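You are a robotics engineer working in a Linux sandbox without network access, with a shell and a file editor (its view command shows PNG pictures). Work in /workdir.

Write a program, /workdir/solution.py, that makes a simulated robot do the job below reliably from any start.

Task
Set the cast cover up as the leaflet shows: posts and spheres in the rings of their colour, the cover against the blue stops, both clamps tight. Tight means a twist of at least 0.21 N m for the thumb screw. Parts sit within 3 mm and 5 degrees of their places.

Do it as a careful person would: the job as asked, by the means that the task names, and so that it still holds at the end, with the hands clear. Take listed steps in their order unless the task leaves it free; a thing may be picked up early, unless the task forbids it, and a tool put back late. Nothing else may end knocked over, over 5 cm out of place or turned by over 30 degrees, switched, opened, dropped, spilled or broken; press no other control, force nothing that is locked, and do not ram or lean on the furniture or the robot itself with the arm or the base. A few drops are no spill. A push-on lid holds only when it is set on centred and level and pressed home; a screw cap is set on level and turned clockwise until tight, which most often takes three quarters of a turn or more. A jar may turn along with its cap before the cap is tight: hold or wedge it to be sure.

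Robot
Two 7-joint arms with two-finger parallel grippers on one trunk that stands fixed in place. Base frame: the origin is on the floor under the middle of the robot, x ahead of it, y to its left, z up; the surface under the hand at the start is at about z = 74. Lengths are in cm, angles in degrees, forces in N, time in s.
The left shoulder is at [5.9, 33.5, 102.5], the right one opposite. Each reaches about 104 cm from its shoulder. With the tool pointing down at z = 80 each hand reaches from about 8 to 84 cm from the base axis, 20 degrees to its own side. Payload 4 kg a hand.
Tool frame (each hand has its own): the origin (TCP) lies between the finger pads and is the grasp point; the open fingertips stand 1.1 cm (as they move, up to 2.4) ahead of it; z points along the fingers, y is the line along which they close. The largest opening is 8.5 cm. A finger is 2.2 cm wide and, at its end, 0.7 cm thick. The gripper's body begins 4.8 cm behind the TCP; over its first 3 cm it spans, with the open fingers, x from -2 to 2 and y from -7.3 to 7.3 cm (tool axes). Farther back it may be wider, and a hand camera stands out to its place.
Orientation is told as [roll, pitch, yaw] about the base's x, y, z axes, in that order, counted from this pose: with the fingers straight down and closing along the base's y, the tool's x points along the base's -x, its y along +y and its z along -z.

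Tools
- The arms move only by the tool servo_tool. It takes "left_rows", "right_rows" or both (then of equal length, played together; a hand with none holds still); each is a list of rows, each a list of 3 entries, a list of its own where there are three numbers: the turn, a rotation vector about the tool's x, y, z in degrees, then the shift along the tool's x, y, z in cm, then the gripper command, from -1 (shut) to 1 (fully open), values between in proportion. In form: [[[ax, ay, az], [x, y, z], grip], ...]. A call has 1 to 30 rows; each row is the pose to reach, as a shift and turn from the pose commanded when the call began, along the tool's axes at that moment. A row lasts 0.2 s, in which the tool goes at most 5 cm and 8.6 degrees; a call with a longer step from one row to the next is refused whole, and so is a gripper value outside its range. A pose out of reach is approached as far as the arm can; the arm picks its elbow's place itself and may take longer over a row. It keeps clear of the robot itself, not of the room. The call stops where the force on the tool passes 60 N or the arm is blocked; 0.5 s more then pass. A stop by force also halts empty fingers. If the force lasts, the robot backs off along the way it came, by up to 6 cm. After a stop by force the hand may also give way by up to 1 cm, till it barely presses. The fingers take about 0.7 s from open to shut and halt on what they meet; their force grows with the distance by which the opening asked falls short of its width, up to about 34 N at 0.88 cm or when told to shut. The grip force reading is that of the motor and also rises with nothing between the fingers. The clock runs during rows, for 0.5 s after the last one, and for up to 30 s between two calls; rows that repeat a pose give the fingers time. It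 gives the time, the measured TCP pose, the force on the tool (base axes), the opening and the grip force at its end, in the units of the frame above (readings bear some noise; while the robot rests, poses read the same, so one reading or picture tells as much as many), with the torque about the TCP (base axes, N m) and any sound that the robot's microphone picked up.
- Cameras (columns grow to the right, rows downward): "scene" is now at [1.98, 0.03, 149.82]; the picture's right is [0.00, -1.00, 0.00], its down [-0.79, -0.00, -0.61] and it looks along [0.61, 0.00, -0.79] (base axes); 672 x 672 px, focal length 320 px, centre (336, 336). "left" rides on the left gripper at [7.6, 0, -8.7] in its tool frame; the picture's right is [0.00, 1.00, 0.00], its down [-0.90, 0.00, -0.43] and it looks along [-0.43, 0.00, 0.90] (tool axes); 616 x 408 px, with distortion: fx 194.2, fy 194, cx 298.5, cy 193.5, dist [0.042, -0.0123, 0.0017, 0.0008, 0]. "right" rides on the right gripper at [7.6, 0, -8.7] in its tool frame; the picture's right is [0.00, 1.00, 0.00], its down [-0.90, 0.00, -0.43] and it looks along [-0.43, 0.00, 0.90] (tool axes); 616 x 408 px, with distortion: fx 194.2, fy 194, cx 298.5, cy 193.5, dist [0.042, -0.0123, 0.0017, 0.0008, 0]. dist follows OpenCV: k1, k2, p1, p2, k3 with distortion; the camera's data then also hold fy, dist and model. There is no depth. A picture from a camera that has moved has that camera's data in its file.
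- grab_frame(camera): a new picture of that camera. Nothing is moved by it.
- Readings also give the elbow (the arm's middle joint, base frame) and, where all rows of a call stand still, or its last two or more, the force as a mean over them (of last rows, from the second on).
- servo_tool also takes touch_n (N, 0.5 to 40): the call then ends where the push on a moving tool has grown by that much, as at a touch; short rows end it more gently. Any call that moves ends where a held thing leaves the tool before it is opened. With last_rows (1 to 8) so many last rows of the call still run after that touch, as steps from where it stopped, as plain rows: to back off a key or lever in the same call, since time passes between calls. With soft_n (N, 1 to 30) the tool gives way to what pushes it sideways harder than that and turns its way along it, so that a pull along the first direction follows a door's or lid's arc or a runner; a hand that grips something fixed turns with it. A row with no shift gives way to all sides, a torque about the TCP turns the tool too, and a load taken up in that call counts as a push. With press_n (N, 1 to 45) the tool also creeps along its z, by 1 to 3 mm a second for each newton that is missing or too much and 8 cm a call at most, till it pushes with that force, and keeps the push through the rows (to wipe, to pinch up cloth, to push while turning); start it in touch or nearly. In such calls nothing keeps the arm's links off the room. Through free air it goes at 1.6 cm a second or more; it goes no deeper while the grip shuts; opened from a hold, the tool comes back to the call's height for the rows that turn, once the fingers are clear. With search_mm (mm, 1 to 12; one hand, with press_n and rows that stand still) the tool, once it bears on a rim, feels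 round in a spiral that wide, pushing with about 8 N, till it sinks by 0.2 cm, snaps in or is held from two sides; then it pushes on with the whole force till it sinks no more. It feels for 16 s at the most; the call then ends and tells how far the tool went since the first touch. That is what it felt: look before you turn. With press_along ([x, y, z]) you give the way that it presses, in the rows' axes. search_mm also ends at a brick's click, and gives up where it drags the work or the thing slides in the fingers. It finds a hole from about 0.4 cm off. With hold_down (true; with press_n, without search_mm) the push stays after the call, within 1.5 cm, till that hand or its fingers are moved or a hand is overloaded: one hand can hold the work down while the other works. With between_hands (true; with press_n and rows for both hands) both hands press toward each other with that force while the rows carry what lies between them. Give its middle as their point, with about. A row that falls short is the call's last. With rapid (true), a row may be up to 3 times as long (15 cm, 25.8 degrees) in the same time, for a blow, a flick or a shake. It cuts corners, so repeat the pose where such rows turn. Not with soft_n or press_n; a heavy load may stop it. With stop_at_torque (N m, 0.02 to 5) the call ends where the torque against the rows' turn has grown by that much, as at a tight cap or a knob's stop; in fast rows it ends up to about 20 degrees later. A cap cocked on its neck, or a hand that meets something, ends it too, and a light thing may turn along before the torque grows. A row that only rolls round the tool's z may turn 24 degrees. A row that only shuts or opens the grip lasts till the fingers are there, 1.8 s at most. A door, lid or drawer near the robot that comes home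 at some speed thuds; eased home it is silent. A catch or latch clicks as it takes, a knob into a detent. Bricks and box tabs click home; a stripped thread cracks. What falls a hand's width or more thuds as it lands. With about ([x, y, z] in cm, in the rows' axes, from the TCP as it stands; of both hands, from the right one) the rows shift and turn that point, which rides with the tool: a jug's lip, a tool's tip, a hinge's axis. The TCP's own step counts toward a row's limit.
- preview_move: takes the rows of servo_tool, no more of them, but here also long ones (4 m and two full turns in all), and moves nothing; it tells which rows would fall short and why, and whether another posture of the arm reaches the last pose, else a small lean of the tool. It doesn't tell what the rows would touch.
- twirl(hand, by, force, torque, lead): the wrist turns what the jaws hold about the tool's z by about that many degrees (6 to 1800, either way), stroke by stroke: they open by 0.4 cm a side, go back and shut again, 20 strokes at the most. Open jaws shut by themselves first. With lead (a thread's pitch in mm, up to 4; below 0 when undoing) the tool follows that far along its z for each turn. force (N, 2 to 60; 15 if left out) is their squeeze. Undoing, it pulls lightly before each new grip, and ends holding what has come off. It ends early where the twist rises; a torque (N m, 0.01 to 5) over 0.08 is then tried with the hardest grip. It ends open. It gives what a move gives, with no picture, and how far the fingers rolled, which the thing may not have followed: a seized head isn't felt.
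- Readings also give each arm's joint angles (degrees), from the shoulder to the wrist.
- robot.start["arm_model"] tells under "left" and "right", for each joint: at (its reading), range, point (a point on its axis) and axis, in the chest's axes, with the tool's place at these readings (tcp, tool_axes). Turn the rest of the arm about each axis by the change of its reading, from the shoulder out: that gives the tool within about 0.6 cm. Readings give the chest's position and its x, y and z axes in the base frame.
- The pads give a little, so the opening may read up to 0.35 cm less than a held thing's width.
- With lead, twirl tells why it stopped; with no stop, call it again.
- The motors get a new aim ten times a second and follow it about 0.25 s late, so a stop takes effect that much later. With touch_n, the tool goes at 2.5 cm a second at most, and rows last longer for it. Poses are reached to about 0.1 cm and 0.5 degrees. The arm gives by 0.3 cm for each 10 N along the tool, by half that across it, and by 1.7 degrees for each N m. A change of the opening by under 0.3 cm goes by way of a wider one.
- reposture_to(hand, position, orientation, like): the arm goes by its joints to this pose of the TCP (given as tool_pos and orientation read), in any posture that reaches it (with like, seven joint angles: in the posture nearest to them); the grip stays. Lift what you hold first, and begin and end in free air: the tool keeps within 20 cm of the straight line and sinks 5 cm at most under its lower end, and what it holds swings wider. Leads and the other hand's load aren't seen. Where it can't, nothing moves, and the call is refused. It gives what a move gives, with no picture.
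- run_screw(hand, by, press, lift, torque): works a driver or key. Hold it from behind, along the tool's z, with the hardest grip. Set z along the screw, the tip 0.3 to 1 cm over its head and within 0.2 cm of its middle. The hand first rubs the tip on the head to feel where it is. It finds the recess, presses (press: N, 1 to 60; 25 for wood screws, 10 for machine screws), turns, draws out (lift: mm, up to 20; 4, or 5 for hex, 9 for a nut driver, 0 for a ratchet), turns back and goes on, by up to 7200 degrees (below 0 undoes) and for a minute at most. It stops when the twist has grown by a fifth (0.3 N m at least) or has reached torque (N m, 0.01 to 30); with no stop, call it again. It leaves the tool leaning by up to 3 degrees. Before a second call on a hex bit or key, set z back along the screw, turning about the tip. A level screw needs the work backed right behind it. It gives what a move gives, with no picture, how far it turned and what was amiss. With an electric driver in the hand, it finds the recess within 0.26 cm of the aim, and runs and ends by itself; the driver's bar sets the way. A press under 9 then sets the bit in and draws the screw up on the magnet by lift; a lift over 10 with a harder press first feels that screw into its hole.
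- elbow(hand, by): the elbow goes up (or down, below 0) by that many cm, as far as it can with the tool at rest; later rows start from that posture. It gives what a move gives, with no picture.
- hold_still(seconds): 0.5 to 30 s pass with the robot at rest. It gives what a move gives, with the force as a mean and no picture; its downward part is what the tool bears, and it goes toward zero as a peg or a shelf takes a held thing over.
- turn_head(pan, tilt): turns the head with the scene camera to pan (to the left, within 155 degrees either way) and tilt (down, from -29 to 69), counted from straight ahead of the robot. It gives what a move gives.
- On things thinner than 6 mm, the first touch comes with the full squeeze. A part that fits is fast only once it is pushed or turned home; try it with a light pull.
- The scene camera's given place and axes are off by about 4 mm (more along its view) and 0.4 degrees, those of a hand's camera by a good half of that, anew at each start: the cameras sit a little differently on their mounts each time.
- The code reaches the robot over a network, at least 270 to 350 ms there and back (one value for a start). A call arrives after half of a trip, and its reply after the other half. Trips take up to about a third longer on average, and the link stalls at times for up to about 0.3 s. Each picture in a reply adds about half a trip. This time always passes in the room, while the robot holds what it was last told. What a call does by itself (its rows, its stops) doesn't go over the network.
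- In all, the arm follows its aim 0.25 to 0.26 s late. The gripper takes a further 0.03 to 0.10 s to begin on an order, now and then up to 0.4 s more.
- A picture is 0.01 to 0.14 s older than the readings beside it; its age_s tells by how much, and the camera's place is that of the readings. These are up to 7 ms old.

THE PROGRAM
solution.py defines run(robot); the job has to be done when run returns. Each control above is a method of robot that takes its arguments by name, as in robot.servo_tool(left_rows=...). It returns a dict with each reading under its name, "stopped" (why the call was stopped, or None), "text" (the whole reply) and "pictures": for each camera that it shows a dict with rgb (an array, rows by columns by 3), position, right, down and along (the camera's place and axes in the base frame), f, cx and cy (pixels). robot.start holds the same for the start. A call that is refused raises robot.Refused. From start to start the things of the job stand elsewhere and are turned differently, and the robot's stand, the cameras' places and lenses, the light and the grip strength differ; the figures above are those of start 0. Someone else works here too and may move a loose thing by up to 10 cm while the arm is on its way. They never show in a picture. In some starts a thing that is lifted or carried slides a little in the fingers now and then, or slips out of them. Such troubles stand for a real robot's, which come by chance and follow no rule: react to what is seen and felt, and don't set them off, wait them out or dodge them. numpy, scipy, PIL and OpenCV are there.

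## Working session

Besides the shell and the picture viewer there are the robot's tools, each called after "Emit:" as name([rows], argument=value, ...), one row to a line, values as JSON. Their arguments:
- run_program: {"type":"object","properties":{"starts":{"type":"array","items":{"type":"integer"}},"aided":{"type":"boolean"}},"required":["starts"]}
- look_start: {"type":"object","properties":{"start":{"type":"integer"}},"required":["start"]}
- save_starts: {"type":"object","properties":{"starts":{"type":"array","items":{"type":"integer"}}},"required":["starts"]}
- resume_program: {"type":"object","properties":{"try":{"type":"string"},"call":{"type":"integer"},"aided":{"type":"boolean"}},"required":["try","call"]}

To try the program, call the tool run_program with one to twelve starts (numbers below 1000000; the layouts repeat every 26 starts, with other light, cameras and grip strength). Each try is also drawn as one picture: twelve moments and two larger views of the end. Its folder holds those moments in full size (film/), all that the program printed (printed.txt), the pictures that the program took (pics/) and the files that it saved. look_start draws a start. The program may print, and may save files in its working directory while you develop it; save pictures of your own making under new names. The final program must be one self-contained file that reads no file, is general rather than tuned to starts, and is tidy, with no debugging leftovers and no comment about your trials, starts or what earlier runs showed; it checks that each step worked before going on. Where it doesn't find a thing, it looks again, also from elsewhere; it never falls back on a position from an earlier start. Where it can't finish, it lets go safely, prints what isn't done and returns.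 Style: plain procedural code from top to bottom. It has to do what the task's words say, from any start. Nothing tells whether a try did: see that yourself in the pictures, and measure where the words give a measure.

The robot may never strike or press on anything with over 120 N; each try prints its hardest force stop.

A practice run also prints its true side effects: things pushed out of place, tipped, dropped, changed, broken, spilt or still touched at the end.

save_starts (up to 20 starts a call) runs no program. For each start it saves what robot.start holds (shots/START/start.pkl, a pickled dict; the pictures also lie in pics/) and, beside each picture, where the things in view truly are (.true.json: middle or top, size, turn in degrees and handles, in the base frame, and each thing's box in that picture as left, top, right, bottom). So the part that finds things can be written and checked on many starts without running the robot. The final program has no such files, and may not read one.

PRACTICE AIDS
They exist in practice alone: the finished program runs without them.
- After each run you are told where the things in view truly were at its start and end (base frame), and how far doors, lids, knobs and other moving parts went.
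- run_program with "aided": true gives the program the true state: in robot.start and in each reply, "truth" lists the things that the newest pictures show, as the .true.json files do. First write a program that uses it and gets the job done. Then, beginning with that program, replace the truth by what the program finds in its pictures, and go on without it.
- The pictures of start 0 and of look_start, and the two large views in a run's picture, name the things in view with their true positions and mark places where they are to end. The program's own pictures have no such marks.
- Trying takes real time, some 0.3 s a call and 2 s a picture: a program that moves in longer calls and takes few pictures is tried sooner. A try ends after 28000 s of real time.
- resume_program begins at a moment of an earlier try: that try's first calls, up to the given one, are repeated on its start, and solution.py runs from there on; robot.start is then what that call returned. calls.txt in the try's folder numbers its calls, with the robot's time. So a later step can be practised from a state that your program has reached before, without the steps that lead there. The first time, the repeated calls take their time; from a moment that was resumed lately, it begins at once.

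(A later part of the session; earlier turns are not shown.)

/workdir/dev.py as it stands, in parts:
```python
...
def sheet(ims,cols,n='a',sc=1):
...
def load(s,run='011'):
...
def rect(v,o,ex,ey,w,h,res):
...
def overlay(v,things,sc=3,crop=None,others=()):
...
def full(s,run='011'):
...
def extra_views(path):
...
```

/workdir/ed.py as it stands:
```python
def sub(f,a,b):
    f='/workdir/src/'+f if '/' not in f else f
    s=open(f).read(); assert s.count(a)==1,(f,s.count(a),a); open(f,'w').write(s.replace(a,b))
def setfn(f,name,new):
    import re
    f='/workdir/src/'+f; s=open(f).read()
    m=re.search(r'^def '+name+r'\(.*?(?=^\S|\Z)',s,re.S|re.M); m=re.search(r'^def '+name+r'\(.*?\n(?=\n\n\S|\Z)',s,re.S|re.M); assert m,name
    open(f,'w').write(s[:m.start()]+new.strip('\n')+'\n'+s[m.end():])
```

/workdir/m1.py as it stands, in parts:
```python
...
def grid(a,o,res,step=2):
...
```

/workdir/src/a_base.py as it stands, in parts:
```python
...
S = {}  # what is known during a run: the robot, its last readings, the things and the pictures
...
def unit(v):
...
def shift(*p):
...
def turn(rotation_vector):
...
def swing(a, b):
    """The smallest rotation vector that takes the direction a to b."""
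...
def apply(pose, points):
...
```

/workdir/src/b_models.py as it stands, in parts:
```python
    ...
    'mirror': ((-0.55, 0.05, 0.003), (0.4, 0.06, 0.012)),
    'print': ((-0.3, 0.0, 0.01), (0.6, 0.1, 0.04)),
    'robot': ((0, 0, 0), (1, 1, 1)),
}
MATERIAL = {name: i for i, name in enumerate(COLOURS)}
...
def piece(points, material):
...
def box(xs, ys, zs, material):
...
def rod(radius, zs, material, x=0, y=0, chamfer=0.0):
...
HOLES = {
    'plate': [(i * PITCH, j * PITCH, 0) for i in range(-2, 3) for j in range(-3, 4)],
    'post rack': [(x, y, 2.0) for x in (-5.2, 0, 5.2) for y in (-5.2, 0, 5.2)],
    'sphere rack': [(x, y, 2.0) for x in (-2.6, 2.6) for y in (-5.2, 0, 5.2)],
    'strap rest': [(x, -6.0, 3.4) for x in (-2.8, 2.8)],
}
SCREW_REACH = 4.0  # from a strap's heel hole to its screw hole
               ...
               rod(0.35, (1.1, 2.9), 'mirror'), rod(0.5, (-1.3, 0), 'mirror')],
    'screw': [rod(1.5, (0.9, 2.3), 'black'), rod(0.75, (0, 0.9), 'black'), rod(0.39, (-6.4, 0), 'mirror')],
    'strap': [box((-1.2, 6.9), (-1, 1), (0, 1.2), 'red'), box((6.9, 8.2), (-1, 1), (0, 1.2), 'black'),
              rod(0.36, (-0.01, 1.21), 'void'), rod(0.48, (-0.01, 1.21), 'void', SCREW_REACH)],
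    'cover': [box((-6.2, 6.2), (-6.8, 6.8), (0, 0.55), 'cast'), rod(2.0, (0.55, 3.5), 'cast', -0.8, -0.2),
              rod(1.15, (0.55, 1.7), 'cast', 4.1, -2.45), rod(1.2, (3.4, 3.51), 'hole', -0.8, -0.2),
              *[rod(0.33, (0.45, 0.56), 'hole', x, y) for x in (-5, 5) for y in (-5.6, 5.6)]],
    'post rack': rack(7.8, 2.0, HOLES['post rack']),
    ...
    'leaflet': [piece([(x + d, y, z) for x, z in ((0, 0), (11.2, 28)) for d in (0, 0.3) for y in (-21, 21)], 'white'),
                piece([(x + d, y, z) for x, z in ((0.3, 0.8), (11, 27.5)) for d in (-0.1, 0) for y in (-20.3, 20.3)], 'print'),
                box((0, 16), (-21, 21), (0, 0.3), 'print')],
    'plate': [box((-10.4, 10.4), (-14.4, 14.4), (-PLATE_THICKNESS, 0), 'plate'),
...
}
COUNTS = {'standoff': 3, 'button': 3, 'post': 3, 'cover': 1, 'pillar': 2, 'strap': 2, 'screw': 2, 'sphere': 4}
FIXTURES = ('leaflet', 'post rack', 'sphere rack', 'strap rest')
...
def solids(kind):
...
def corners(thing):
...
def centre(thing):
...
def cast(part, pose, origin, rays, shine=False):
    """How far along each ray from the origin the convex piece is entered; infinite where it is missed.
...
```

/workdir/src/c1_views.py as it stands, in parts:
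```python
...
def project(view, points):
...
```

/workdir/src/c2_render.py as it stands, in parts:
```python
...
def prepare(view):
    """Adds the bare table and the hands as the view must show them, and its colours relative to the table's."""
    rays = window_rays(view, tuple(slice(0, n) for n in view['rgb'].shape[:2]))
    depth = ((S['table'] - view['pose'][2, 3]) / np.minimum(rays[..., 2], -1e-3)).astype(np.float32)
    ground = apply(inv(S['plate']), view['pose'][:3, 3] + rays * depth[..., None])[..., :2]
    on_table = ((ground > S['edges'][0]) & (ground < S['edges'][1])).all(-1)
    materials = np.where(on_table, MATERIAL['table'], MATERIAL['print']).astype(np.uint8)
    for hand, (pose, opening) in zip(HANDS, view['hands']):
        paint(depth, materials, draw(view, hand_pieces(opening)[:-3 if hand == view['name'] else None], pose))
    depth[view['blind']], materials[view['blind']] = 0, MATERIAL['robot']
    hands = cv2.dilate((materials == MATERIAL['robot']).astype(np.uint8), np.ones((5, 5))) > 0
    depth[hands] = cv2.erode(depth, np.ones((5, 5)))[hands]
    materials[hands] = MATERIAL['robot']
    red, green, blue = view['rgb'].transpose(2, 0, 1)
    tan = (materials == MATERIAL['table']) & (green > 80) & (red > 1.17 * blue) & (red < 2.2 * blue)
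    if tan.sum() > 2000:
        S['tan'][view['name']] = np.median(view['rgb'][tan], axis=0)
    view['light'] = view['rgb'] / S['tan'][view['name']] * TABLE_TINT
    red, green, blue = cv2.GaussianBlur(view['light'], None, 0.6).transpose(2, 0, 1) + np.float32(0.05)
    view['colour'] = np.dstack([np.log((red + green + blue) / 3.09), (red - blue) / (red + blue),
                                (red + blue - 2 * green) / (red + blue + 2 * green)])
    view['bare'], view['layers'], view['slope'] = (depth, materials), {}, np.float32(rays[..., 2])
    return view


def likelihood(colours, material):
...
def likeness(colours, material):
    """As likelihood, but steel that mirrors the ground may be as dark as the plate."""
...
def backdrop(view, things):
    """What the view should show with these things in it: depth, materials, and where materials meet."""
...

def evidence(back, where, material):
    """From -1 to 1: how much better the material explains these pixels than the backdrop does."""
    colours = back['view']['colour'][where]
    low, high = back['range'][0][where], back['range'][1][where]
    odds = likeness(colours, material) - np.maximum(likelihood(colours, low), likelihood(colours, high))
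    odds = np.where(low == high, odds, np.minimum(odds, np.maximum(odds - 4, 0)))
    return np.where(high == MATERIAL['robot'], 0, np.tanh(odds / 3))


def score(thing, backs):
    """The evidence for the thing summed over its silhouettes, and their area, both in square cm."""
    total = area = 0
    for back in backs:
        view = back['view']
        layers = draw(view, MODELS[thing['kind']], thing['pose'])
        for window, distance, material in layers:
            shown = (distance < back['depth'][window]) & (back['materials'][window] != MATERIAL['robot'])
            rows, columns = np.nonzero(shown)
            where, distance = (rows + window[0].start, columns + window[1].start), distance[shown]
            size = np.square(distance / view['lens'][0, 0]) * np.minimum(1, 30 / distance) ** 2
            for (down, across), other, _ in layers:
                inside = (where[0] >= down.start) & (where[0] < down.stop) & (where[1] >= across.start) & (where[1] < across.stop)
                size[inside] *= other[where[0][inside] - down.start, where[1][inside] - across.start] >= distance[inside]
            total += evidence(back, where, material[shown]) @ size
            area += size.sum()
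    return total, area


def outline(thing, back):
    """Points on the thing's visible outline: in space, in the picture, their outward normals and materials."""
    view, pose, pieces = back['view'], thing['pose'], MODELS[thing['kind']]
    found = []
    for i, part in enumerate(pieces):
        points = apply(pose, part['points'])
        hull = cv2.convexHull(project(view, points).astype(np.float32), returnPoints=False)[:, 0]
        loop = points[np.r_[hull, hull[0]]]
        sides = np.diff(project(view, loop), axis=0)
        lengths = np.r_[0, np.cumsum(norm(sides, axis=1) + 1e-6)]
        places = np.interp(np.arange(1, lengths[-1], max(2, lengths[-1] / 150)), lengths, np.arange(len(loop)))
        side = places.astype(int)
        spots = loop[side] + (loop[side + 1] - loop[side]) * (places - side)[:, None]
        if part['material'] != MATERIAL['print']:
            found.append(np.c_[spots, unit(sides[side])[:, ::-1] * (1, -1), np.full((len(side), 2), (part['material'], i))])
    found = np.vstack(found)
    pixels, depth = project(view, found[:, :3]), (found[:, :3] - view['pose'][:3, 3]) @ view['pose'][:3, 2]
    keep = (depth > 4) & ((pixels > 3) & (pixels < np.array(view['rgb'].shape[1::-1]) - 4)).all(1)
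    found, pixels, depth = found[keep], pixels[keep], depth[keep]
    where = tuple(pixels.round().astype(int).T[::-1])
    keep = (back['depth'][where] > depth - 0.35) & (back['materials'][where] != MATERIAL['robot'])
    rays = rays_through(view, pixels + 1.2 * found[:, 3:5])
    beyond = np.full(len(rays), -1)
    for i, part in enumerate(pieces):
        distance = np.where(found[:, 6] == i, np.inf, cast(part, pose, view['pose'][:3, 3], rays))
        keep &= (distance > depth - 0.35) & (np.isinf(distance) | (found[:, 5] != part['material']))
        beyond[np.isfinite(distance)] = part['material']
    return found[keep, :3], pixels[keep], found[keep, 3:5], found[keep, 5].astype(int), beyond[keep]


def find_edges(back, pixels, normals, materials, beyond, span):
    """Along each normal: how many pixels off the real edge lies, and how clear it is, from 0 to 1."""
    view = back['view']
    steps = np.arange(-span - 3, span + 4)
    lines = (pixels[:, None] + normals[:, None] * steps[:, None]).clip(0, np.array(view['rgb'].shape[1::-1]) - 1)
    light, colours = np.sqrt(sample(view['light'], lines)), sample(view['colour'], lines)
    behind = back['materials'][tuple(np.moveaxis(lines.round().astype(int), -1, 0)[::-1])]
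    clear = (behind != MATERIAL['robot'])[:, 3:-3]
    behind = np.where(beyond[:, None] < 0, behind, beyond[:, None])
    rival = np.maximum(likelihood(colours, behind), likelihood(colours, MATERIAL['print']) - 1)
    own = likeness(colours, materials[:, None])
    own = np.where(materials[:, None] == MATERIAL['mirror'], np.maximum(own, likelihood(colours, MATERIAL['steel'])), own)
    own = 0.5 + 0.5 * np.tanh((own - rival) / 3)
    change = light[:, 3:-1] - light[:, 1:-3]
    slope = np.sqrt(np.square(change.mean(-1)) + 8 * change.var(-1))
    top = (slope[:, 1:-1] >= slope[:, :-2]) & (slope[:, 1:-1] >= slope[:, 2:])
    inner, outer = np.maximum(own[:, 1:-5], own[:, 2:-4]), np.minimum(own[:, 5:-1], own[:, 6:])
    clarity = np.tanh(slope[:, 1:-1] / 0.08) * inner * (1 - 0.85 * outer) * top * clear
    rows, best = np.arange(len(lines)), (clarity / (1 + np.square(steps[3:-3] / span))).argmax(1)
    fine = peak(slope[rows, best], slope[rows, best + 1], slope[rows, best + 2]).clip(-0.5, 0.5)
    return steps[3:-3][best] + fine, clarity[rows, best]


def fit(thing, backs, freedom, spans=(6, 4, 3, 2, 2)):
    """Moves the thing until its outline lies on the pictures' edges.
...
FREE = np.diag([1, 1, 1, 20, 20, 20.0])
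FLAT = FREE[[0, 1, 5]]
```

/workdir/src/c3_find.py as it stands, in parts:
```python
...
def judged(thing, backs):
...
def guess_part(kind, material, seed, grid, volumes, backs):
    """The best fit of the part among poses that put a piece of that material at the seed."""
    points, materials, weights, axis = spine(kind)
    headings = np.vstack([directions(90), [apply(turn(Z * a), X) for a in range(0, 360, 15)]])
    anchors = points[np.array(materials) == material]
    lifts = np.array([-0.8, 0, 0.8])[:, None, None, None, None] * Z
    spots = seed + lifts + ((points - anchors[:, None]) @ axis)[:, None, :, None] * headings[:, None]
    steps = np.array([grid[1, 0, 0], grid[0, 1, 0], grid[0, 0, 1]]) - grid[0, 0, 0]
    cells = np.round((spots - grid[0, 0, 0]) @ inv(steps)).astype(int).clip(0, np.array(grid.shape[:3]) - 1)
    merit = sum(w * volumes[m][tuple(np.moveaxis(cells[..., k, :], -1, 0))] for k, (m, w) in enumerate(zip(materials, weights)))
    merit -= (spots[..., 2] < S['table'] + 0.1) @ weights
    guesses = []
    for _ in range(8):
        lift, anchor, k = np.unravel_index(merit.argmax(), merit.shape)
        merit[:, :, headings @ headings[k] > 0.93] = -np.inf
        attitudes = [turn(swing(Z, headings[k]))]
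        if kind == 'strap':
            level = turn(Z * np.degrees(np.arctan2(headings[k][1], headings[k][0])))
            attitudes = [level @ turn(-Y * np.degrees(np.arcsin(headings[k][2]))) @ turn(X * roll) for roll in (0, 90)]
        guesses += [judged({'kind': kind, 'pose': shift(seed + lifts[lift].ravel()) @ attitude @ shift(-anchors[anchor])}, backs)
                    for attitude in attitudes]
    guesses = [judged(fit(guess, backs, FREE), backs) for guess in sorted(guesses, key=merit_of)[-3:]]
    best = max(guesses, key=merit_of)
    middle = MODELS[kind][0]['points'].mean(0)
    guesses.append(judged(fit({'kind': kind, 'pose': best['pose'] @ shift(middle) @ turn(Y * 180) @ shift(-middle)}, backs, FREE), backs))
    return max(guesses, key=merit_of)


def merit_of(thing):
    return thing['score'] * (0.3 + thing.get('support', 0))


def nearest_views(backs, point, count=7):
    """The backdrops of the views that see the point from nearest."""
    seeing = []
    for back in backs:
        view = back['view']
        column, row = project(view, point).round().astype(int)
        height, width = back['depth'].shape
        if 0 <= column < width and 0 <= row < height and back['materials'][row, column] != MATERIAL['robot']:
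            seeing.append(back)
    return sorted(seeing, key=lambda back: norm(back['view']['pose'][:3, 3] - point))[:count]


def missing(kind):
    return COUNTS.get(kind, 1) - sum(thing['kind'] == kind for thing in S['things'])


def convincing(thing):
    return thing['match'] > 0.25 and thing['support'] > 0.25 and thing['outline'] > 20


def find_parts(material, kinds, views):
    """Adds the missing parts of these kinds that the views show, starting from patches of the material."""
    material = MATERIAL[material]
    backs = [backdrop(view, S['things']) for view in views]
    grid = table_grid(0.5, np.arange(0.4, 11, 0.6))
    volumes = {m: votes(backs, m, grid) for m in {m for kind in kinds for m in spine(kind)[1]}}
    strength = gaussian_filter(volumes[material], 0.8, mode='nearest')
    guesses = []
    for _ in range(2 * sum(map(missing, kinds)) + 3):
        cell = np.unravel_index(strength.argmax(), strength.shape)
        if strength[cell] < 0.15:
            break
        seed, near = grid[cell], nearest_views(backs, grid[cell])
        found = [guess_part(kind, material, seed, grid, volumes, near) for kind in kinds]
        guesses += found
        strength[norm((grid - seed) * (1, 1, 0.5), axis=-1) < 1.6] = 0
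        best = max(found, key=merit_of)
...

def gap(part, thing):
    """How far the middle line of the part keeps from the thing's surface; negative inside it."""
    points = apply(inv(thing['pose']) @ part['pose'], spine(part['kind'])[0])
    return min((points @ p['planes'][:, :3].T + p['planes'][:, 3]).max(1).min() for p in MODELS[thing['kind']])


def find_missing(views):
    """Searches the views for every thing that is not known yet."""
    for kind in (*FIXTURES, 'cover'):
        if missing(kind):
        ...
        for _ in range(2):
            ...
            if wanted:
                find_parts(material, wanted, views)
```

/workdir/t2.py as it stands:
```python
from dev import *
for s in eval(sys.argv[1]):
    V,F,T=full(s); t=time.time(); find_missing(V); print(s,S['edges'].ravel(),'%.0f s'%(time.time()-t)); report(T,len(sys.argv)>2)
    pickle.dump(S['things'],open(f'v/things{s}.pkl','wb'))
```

View /workdir/v/a.png

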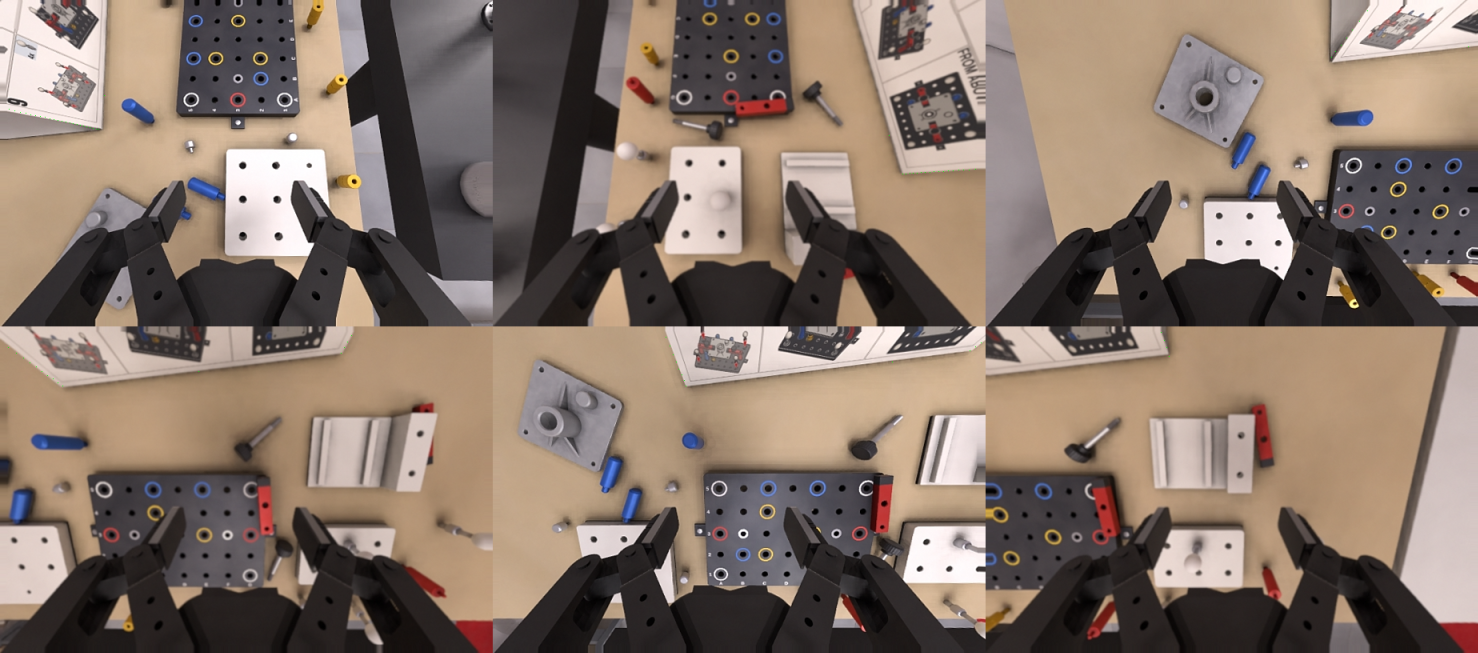

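View /workdir/v/b.png

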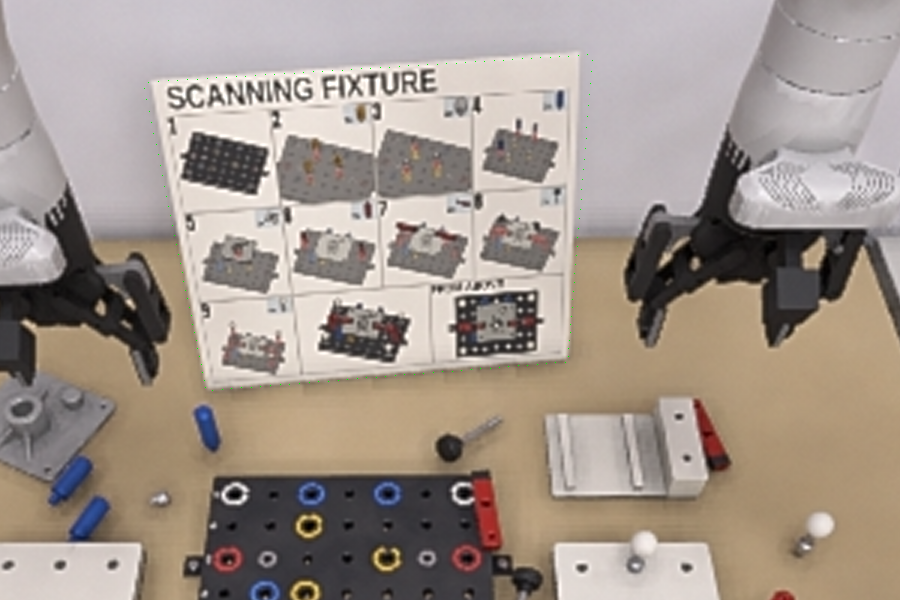

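```bash
cd /workdir; export OMP_NUM_THREADS=1; cat > p.py <<'E'
from ed import *
sub('b_models.py',"""    'print': ((-0.3, 0.0, 0.01), (0.6, 0.1, 0.04)),
""","""    'print': ((-0.3, 0.0, 0.01), (0.6, 0.1, 0.04)),
    'room': ((-0.3, 0.0, 0.01), (0.6, 0.1, 0.04)),
""")
sub('b_models.py',"""                piece([(x + d, y, z) for x, z in ((0.3, 0.8), (11, 27.5)) for d in (-0.1, 0) for y in (-20.3, 20.3)], 'print'),
                box((0, 16), (-21, 21), (0, 0.3), 'print')],""","""                piece([(x + d, y, z) for x, z in ((0.1, 0.4), (11, 27.5)) for d in (-0.1, 0) for y in (-20.5, 20.5)], 'room'),
                piece([(x, y, z) for x, z in ((0.5, 0), (11.5, 27.5), (16, 0)) for y in (-21, 21)], 'room')],""")
sub('b_models.py',"""              rod(0.36, (-0.01, 1.21), 'void'), rod(0.48, (-0.01, 1.21), 'void', SCREW_REACH)],""",
"""              *[rod(radius, zs, 'void', x) for radius, x in ((0.36, 0), (0.48, SCREW_REACH)) for zs in ((-0.01, 0.05), (1.15, 1.21))]],""")
sub('c2_render.py',"MATERIAL['table'], MATERIAL['print']).astype","MATERIAL['table'], MATERIAL['room']).astype")
sub('c2_render.py',"if part['material'] != MATERIAL['print']:","if part['material'] not in (MATERIAL['print'], MATERIAL['room']):")
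setfn('c2_render.py','evidence','''
def evidence(back, where, material):
    """From -1 to 1: how much better the material explains these pixels than the backdrop does."""
    colours = back['view']['colour'][where]
    low, high = back['range'][0][where], back['range'][1][where]
    rival = np.maximum(likelihood(colours, low), likelihood(colours, high))
    odds = likeness(colours, material) - np.maximum(rival, likelihood(colours, MATERIAL['print']) - 1)
    odds = np.where(low == high, odds, np.minimum(odds, np.maximum(odds - 4, 0)))
    odds = np.where(high == MATERIAL['room'], np.minimum(odds, 0.3), odds)
    return np.where(high == MATERIAL['robot'], 0, np.tanh(odds / 3))
''')
E
python p.py; python t2.py "[1]" v
```

```text
1 [-19.5 -64.5  40.   64.5] 43 s
  leaflet     [33.98 -3.21 14.03] t0 m0.27 s0.43 n81 
  post rack   [-5.98 28.47  1.03] t0 m0.91 s0.64 n2242 
  sphere rack [ -4.03 -28.48   1.03] t0 m0.90 s0.58 n2295 
  strap rest  [ 13.79 -29.3    1.73] t0 m0.90 s0.56 n1618 
  cover       [19.05 35.46  1.78] t0 m0.85 s0.62 n580 [ 0.03 -0.    0.08] 0 
  strap       [  5.43 -14.13   2.22] t174 m0.81 s0.57 n936 
  pillar      [-14.24 -12.06   3.2 ] t1 m0.71 s0.59 n358 [-0.06 -0.12 -0.1 ] 0 
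  pillar      [ -7.33 -40.89   3.09] t4 m0.77 s0.55 n237 [-0.15 -0.16 -0.21] 0 BAD
  strap       [ 16.54 -39.05   0.34] t6 m0.72 s0.60 n141 [-0.08 -0.11 -0.26] 0 BAD
  post        [ 4.8  27.18  1.01] t90 m0.84 s0.68 n387 [-0.02  0.02  0.01] 90 
  post        [10.17 29.92  0.96] t91 m0.85 s0.71 n299 [-0.05 -0.04 -0.04] 90 
  post        [15.31 15.18  3.11] t1 m0.66 s0.62 n346 [-0.01 -0.09  0.01] 0 
  standoff    [-13.99  -4.34   1.96] t1 m0.88 s0.58 n310 [-0.01 -0.    0.06] 0 
  standoff    [-16.52   9.68   1.94] t2 m0.77 s0.63 n299 [-0.04 -0.09  0.04] 0 
  standoff    [-16.69  25.75   1.91] t2 m0.71 s0.72 n220 [-0.11 -0.01  0.01] 0 
  sphere      [-13.99 -22.07   3.36] t1 m0.48 s0.48 n365 [-0.01 -0.03  0.06] 0 
  sphere      [-15.68 -32.52   3.34] t1 m0.36 s0.45 n242 [ 0.   -0.08  0.04] 0 
  sphere      [  1.09 -46.68   3.38] t16 m0.31 s0.46 n147 [-0.13 -0.64  0.08] 0 BAD
  screw       [ -5.96 -16.88   0.88] t82 m0.52 s0.35 n652 
  screw       [ 16.35 -13.28   0.94] t82 m0.57 s0.40 n529 
  button      [ 8.02 20.12  0.75] t92 m0.60 s0.34 n246 [ 0.   -0.04 -0.05] 90 
  button      [ 1.05 39.93  1.1 ] t37 m0.59 s0.38 n244 [-0.17  0.17  0.1 ] 0 BAD
  button      [-8.82 18.76  1.13] t4 m0.42 s0.35 n333 [ 0.06 -0.    0.13] 0 
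  MISSED datum sphere [ -1.38 -28.44   4.  ] 0
  missing {'sphere': 1}
```

```bash
cd /workdir; export OMP_NUM_THREADS=1; cat > t9.py <<'E'
from dev import *
V,F,T=full(1); S['things']=pickle.load(open('v/things1.pkl','rb')); W=extra_views('runs/008_start1/out.pkl')[8:]
th=S['things']; ims=[]
for k,i in (('cover',0),('screw',0),('screw',1),('button',0),('standoff',0),('pillar',0)):
    t=[t for t in th if t['kind']==k][i]; o=[x for x in th if x is not t]; c=centre(t)
    for b in nearest_views([backdrop(v,o) for v in W+V],c,4):
        v=b['view']; uv=project(v,corners(t)); m=(uv.min(0)+uv.max(0))/2; h=(uv.max(0)-uv.min(0)).max()/2*1.1
        ims.append(cv2.resize(overlay(v,[],380/2/h,(m[0]-h,m[1]-h,m[0]+h,m[1]+h)),(380,380)))
sheet(ims[:12],4); sheet(ims[12:],4,'b',0.8)
E
python t9.py
```

```text
(no output)
```

View /workdir/v/a.png

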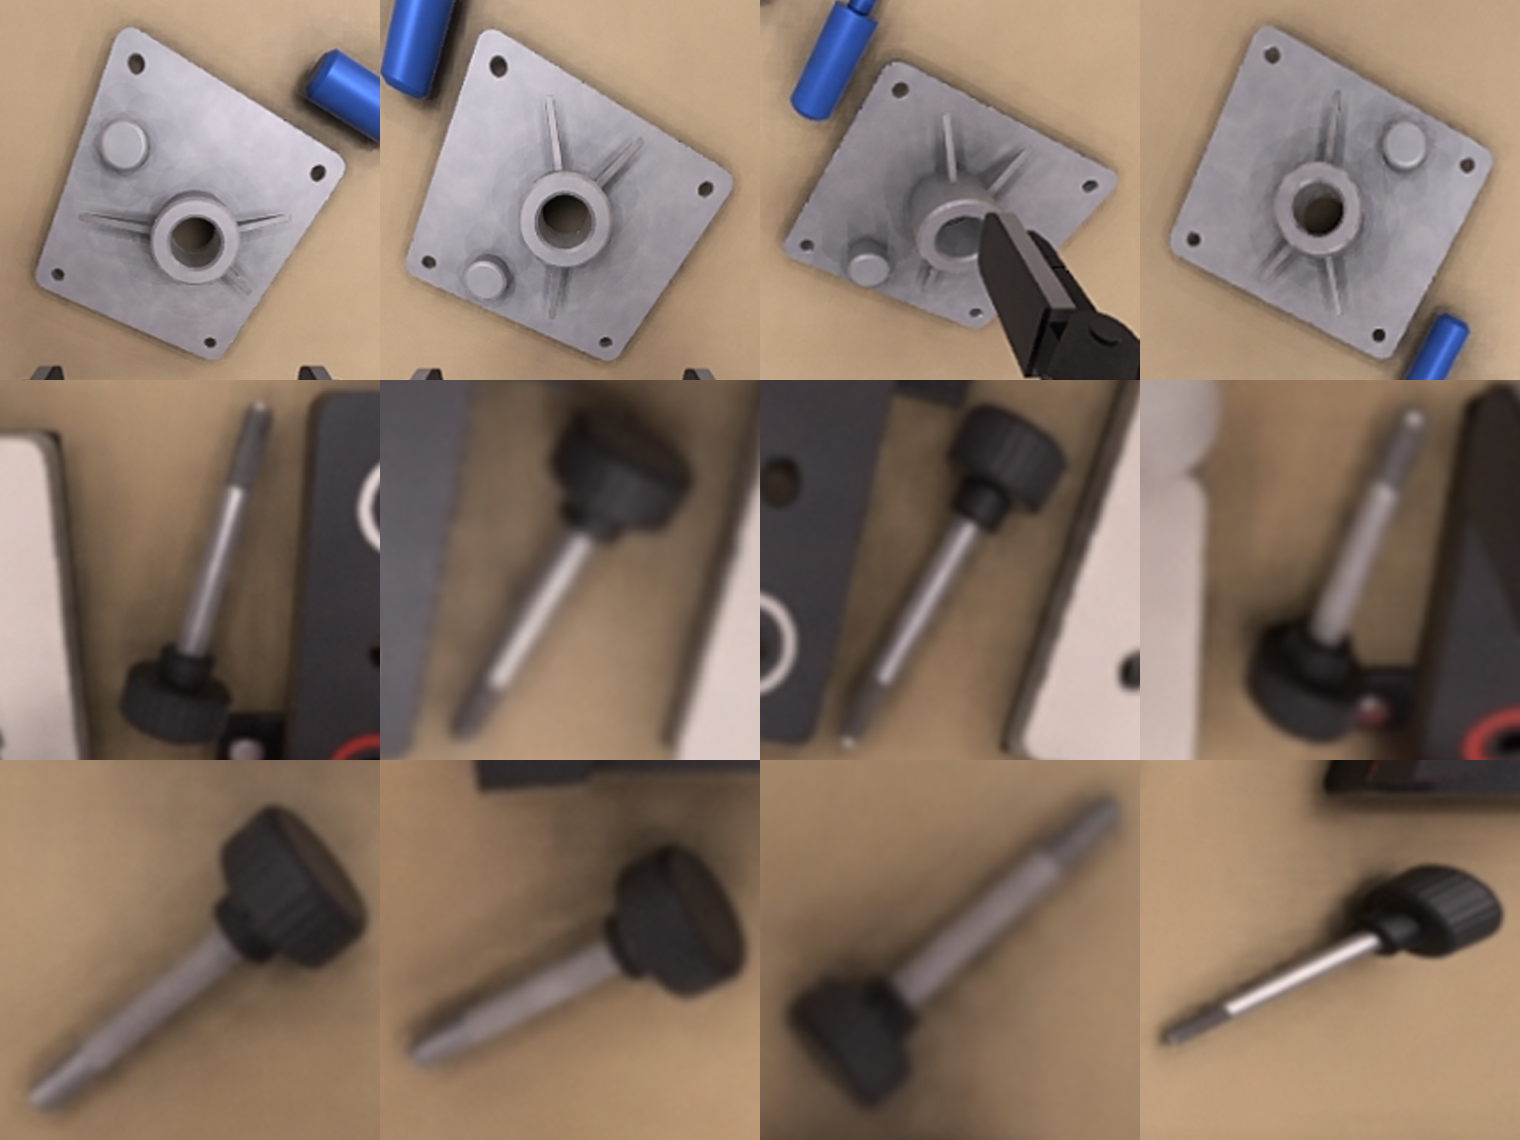

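```bash
cd /workdir; export OMP_NUM_THREADS=1; cat > t9.py <<'E'
from dev import *
from m1 import grid
V,F,T=full(1); S['things']=pickle.load(open('v/things1.pkl','rb')); W=extra_views('runs/008_start1/out.pkl')[8:]
th=S['things']; ims=[]
t=[t for t in th if t['kind']=='cover'][0]; o=[x for x in th if x is not t]; P=t['pose']
B=nearest_views([backdrop(v,o) for v in W+V],centre(t),8)
for b in B:
    ims.append(grid(rect(b['view'],apply(P,[0,0,.55]),-P[:3,1],-P[:3,0],400,400,0.04),0,0.04))
sheet(ims,4)
E
python t9.py
```

```text
(no output)
```

View /workdir/v/a.png

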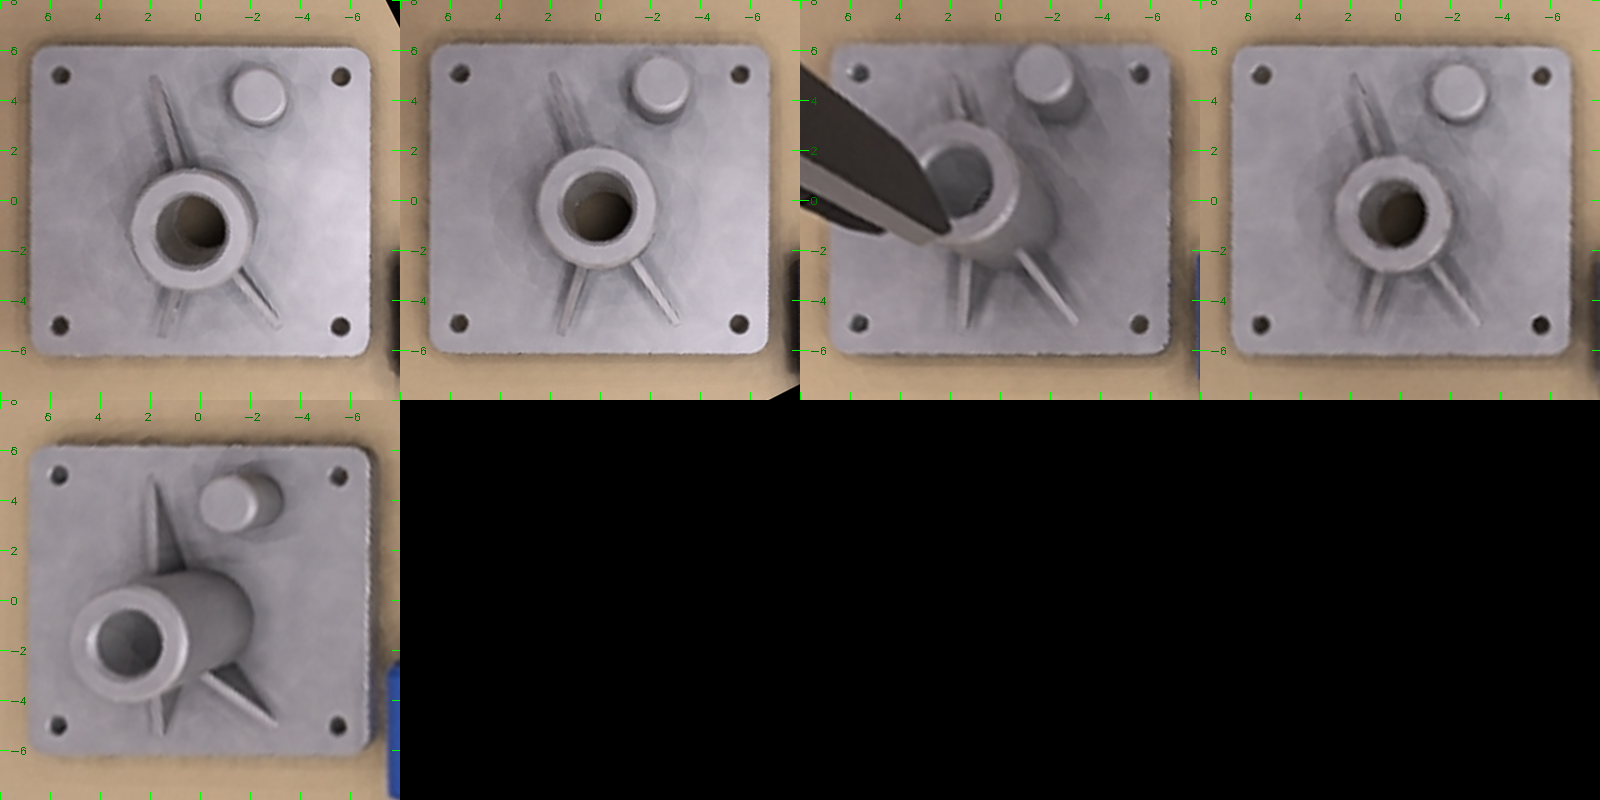

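```bash
cd /workdir; export OMP_NUM_THREADS=1; cat > p.py <<'E'
from ed import *
sub('b_models.py',"""              *[rod(0.33, (0.45, 0.56), 'hole', x, y) for x in (-5, 5) for y in (-5.6, 5.6)]],""",
"""              *[rod(0.33, (0.45, 0.56), 'hole', x, y) for x in (-5, 5) for y in (-5.6, 5.6)],
              *[piece([(x, y + d, z) for x, y, z in ((-0.8, -0.2, 0.55), (-0.8, -0.2, 2.4), (*end, 0.55)) for d in (-0.15, 0.15)], 'cast')
                for end in ((5, 1.8), (-5.4, 1.5), (-5, -3.1))]],""")
sub('b_models.py',"""rod(0.39, (-6.4, 0), 'mirror')],""","""rod(0.39, (-4.6, 0), 'mirror'),
              rod(0.3, (-6.4, -4.6), 'mirror')],""")
sub('b_models.py',"""COUNTS = {""","""LYING_TILT = {'sphere': 83.5, 'screw': 81.5}  # the other round parts lie level
COUNTS = {""")
sub('c2_render.py',"np.maximum(rival, likelihood(colours, MATERIAL['print']) - 1)\n    odds = np.where(low","np.maximum(rival, likelihood(colours, MATERIAL['print']) - 4)\n    odds = np.where(low")
sub('c3_find.py','''def merit_of(thing):
    return thing['score'] * (0.3 + thing.get('support', 0))
''','''def merit_of(thing):
    return thing['score'] * (0.1 + thing.get('support', 0)) * thing.get('credit', 1)


def surface(point):
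    """The height of the table or of the fixture under the point."""
    above = np.r_[point[:2], 200]
    return max([S['table']] + [200 - cast(part, thing['pose'], above, -Z) for thing in S['things']
                               if thing['kind'] in HOLES for part in solids(thing['kind'])])


def seats(kind):
    """The points at which a part of this kind may sit in a hole."""
    holes = {'standoff': [(0, 0, 2.5)]} if kind == 'button' else {}
    return [apply(thing['pose'], hole) for thing in S['things'] for hole in {**HOLES, **holes}.get(thing['kind'], [])]


def resting(thing):
    """The poses near the thing's in which it could be at rest, each with the freedom left to it."""
    kind, pose, middle = thing['kind'], thing['pose'], centre(thing)
    up = pose[2, :3]
    if kind in ('strap', 'cover'):
        ups = [Z, -Z, Y, -Y] if kind == 'strap' else [Z]
    else:
        tilt = np.radians(LYING_TILT.get(kind, 90))
        ups = [Z, -Z, unit(np.r_[up[:2] + 1e-6, 0]) * np.sin(tilt) + Z * np.cos(tilt)]
    found = []
    for side in (side for side in ups if side @ up > 0.5):
        level = shift(middle) @ turn(swing(pose[:3, :3] @ side, Z)) @ shift(-middle) @ pose
        lowest = corners({'kind': kind, 'pose': level})[:, 2].min()
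        found.append((shift(Z * (surface(middle) - lowest)) @ level, FLAT))
        if side is Z and kind not in ('strap', 'cover'):
            found += [(shift(seat), 0.02 * FLAT) for seat in seats(kind) if norm(seat - level[:3, 3]) < 1]
    return found


def refit(thing, backs):
    """The thing fitted anew to these views; a pose at rest gets the benefit of the doubt."""
    loose = judged(fit({'kind': thing['kind'], 'pose': thing['pose']}, backs, FREE), backs)
    guesses = [dict(judged(fit({'kind': thing['kind'], 'pose': pose}, backs, freedom, (4, 3, 2, 2)), backs), credit=1.2)
               for pose, freedom in resting(loose)]
    return max([loose, *guesses], key=merit_of)
''')
sub('c3_find.py','''    guesses.append(judged(fit({'kind': kind, 'pose': best['pose'] @ shift(middle) @ turn(Y * 180) @ shift(-middle)}, backs, FREE), backs))
    return max(guesses, key=merit_of)
''','''    flipped = {'kind': kind, 'pose': best['pose'] @ shift(middle) @ turn(Y * 180) @ shift(-middle)}
    return max(refit(best, backs), refit(flipped, backs), key=merit_of)
''')
E
python p.py; python t2.py "[1]" v
cat > t7.py <<'E'
from dev import *
s=int(sys.argv[1]); V,F,T=full(s); S['things']=pickle.load(open(f'v/things{s}.pkl','rb'))
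backs=[backdrop(v,S['things']) for v in V]
for k in COUNTS:
    if missing(k) and k not in('strap','cover'):
        t0=time.time(); G=[judged({'kind':k,'pose':shift(p)},nearest_views(backs,p,5)) for p in seats(k)]; print(k,time.time()-t0)
        for g in sorted(G,key=lambda g:-g['match'])[:3]:
            f=refit(g,nearest_views(backs,centre(g))); print(g['pose'][:3,3]-[*S['plate'][:2,3],74],'%.2f %.2f %.2f'%(g['match'],f['match'],f['support']),f.get('credit'),f['pose'][:3,3]-g['pose'][:3,3])
E
python t7.py 1
```

```text
1 [-19.5 -64.5  40.   64.5] 40 s
  leaflet     [33.98 -3.21 14.03] t0 m0.74 s0.40 n77 
  post rack   [-5.98 28.47  1.03] t0 m0.95 s0.64 n2242 
  sphere rack [ -4.03 -28.48   1.03] t0 m0.96 s0.58 n2295 
  strap rest  [ 13.79 -29.3    1.73] t0 m0.97 s0.56 n1618 
  cover       [19.05 35.46  1.78] t0 m0.94 s0.62 n580 [ 0.03 -0.    0.08] 0 
  strap       [  5.42 -14.12   2.24] t0 m0.85 s0.51 n946 
  pillar      [-14.22 -12.05   3.28] t0 m0.81 s0.54 n362 [-0.04 -0.11 -0.02] 0 
  pillar      [ -7.33 -40.87   3.09] t3 m0.88 s0.54 n240 [-0.15 -0.13 -0.21] 0 BAD
  strap       [ 16.54 -39.05   0.34] t6 m0.81 s0.60 n142 [-0.08 -0.11 -0.26] 0 BAD
  post        [ 4.8  27.17  1.03] t90 m0.92 s0.68 n387 [-0.02  0.01  0.03] 90 
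  post        [10.16 29.91  1.02] t90 m0.92 s0.68 n299 [-0.06 -0.05  0.02] 90 
  post        [15.29 15.2   3.15] t0 m0.78 s0.59 n348 [-0.04 -0.06  0.05] 0 
  standoff    [-14.    -4.36   1.93] t0 m0.93 s0.60 n312 [-0.02 -0.02  0.03] 0 
  standoff    [-16.5    9.71   1.93] t0 m0.83 s0.61 n300 [-0.02 -0.06  0.03] 0 
  standoff    [-16.65  25.74   1.93] t0 m0.75 s0.71 n221 [-0.07 -0.02  0.03] 0 
  sphere      [-14.02 -22.07   3.33] t0 m0.61 s0.47 n367 [-0.04 -0.03  0.03] 0 
  sphere      [  1.13 -46.1    3.33] t0 m0.53 s0.48 n169 [-0.09 -0.06  0.03] 0 
  sphere      [-15.69 -32.53   3.33] t0 m0.46 s0.45 n239 [-0.01 -0.1   0.03] 0 
  screw       [ -5.91 -16.85   1.06] t81 m0.77 s0.33 n675 
  screw       [ 16.36 -13.28   1.07] t82 m0.76 s0.37 n539 
  button      [ 1.24 39.72  1.08] t0 m0.77 s0.51 n242 [ 0.02 -0.04  0.08] 0 
  button      [ 8.02 20.13  0.82] t90 m0.78 s0.35 n247 [-0.   -0.03  0.02] 90 
  button      [-8.86 18.75  1.08] t0 m0.50 s0.35 n333 [ 0.02 -0.01  0.08] 0 
  MISSED datum sphere [ -1.38 -28.44   4.  ] 0
  missing {'sphere': 1}
sphere 0.37966012954711914
[ -1.43 -28.48   2.03] 0.07 0.06 0.22 1.2 [-0.   -0.01  0.  ]
[-5.98 28.47  2.03] -0.22 -0.21 0.04 None [-0.05 -0.15  0.52]
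[-0.78 28.47  2.03] -0.25 -0.24 0.04 None [-0.08  0.04  0.36]
```

```bash
cd /workdir; export OMP_NUM_THREADS=1; cat > p.py <<'E'
from ed import *
sub('c2_render.py',"area += size.sum()","area += size @ (material[shown] != back['materials'][where])")
sub('c2_render.py',"""    clarity = np.tanh(slope[:, 1:-1] / 0.08) * inner * (1 - 0.85 * outer) * top * clear
""","""    sides = np.where(behind[:, 3:-3] == materials[:, None], 1.6 * inner, inner * (1 - 0.85 * outer))
    clarity = np.tanh(slope[:, 1:-1] / 0.08) * sides * top * clear
""")
sub('c3_find.py',"""                find_parts(material, wanted, views)
""","""                find_parts(material, wanted, views)
        if material == 'white':
            find_seated('sphere', views)
    find_seated('button', views)
""")
sub('c3_find.py',"""def gap(part""",'''def find_seated(kind, views):
    """Tries every hole for a missing part that hardly stands out from the fixture."""
    for _ in range(missing(kind)):
        backs = [backdrop(view, S['things']) for view in views]
        guesses = [judged({'kind': kind, 'pose': shift(seat)}, nearest_views(backs, seat)) for seat in seats(kind)]
        guesses = [refit(guess, nearest_views(backs, centre(guess))) for guess in sorted(guesses, key=merit_of)[-3:]]
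        guesses = [guess for guess in guesses if guess['match'] > 0.05 and guess['support'] > 0.2 and 'credit' in guess]
        if not guesses:
            break
        S['things'].append(max(guesses, key=merit_of))


def gap(part''')
E
python p.py; (python t2.py "[0,1,2,3,5,6]" v > v/o1.txt &  python t2.py "[8,11,16,18,22,24]" v > v/o2.txt; wait); cat v/o1.txt v/o2.txt | grep -v -E "rack|strap rest|leaflet" | awk '/^[0-9]|BAD|MISS|missing|m0\.[0-4]|s0\.[0-2]/'
```

```text
0 [-19.5 -64.5  40.   64.5] 43 s
  button      [14.88  2.26  0.37] t6 m0.80 s0.38 n289 [-0.35 -0.08 -0.43] 90 BAD
  MISSED rest button [-18.77  21.05   1.  ] 180
  missing {'button': 1}
1 [-19.5 -64.5  40.   64.5] 53 s
  pillar      [ -7.33 -40.87   3.09] t3 m0.88 s0.55 n240 [-0.15 -0.13 -0.21] 0 BAD
  strap       [ 16.54 -39.05   0.34] t6 m0.81 s0.60 n142 [-0.08 -0.11 -0.26] 0 BAD
  sphere      [-15.69 -32.53   3.33] t0 m0.46 s0.45 n239 [-0.01 -0.1   0.03] 0 
  MISSED datum sphere [ -1.38 -28.44   4.  ] 0
  missing {'sphere': 1}
2 [-19.5 -64.5  38.5  64.5] 32 s
  sphere      [-16.85 -22.34   3.36] t0 m0.27 s0.43 n292 [-0.1  -0.03  0.06] 0 
  button      [-3.94 -7.98  1.85] t0 m0.37 s0.44 n341 [-0.09 -0.07  0.15] 0 
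3 [-20.  -65.   40.   64.5] 38 s
  sphere      [ -1.41 -28.57   4.01] t0 m0.19 s0.34 n362 [ 0.   -0.05  0.01] 0 
  button      [-18.41   2.33   1.05] t0 m0.40 s0.29 n318 [0.   0.05 0.05] 0 
  button      [-7.56 18.56  1.05] t0 m0.37 s0.33 n309 [0.05 0.08 0.05] 0 
5 [-20.  -64.5  39.5  64.5] 38 s
  post        [ 2.77 42.2   3.2 ] t180 m0.65 s0.55 n52 [-0.02  0.29  0.1 ] 0 BAD
  sphere      [ -0.09 -29.41   4.08] t0 m0.22 s0.32 n363 [ 0.02 -0.02  0.08] 0 
  button      [ 4.96 17.43  0.87] t90 m0.87 s0.26 n233 [-0.04  0.03  0.07] 90 
  button      [16.1  12.88  0.48] t45 m0.75 s0.32 n250 [ 0.11  0.07 -0.32] 90 BAD
6 [-19.5 -64.5  39.   64.5] 64 s
  standoff    [ 8.79 46.36  1.91] t180 m0.73 s0.59 n37 [-0.17  0.66  0.01] 0 BAD
  screw       [  4.   -17.56   1.04] t82 m0.76 s0.29 n536 
8 [-19.5 -64.5  42.5  64.5] 38 s
  pillar      [ 17.37 -49.14   1.1 ] t113 m0.89 s0.57 n76 [ 0.28 -1.81 -2.2 ] 0 BAD
  post        [ 6.63 42.25  3.19] t180 m0.64 s0.60 n66 [0.13 0.28 0.09] 0 BAD
  sphere      [-16.27  -7.29   3.37] t0 m0.37 s0.43 n354 [ 0.03 -0.06  0.07] 0 
  sphere      [ -0.34 -30.91   4.07] t0 m0.30 s0.42 n287 [-0.03 -0.07  0.07] 0 
  screw       [ 5.94  9.69 -0.52] t71 m0.41 s0.29 n65 
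  button      [-16.62  30.44   0.37] t2 m0.57 s0.56 n174 [-0.01 -0.03 -0.63] 180 BAD
11 [-19.5 -65.   39.5  64.5] 54 s
  sphere      [ -1.42 -28.56   4.02] t0 m0.21 s0.33 n369 [ 0.02 -0.07  0.02] 0 
  MISSED rest button [-7.94  7.91  1.7 ] 0
  missing {'button': 1}
16 [-19.5 -65.   39.5  64.5] 36 s
18 [-19.5 -64.5  40.   64.5] 35 s
  button      [-16.26  22.65   1.04] t0 m0.48 s0.35 n282 [0.   0.07 0.04] 0 
22 [-19.5 -64.5  42.   64.5] 36 s
  button      [-3.74 -0.02  1.76] t1 m0.31 s0.49 n308 [0.11 0.03 0.06] 0 
24 [-19.5 -65.   39.   64.5] 60 s
  standoff    [-19.18  30.02   0.99] t90 m0.32 s0.33 n154 [-0.28  0.1  -0.01] 90 BAD
  sphere      [ -1.41 -28.55   4.  ] t0 m0.30 s0.33 n295 [-0.01 -0.07 -0.  ] 0 
```

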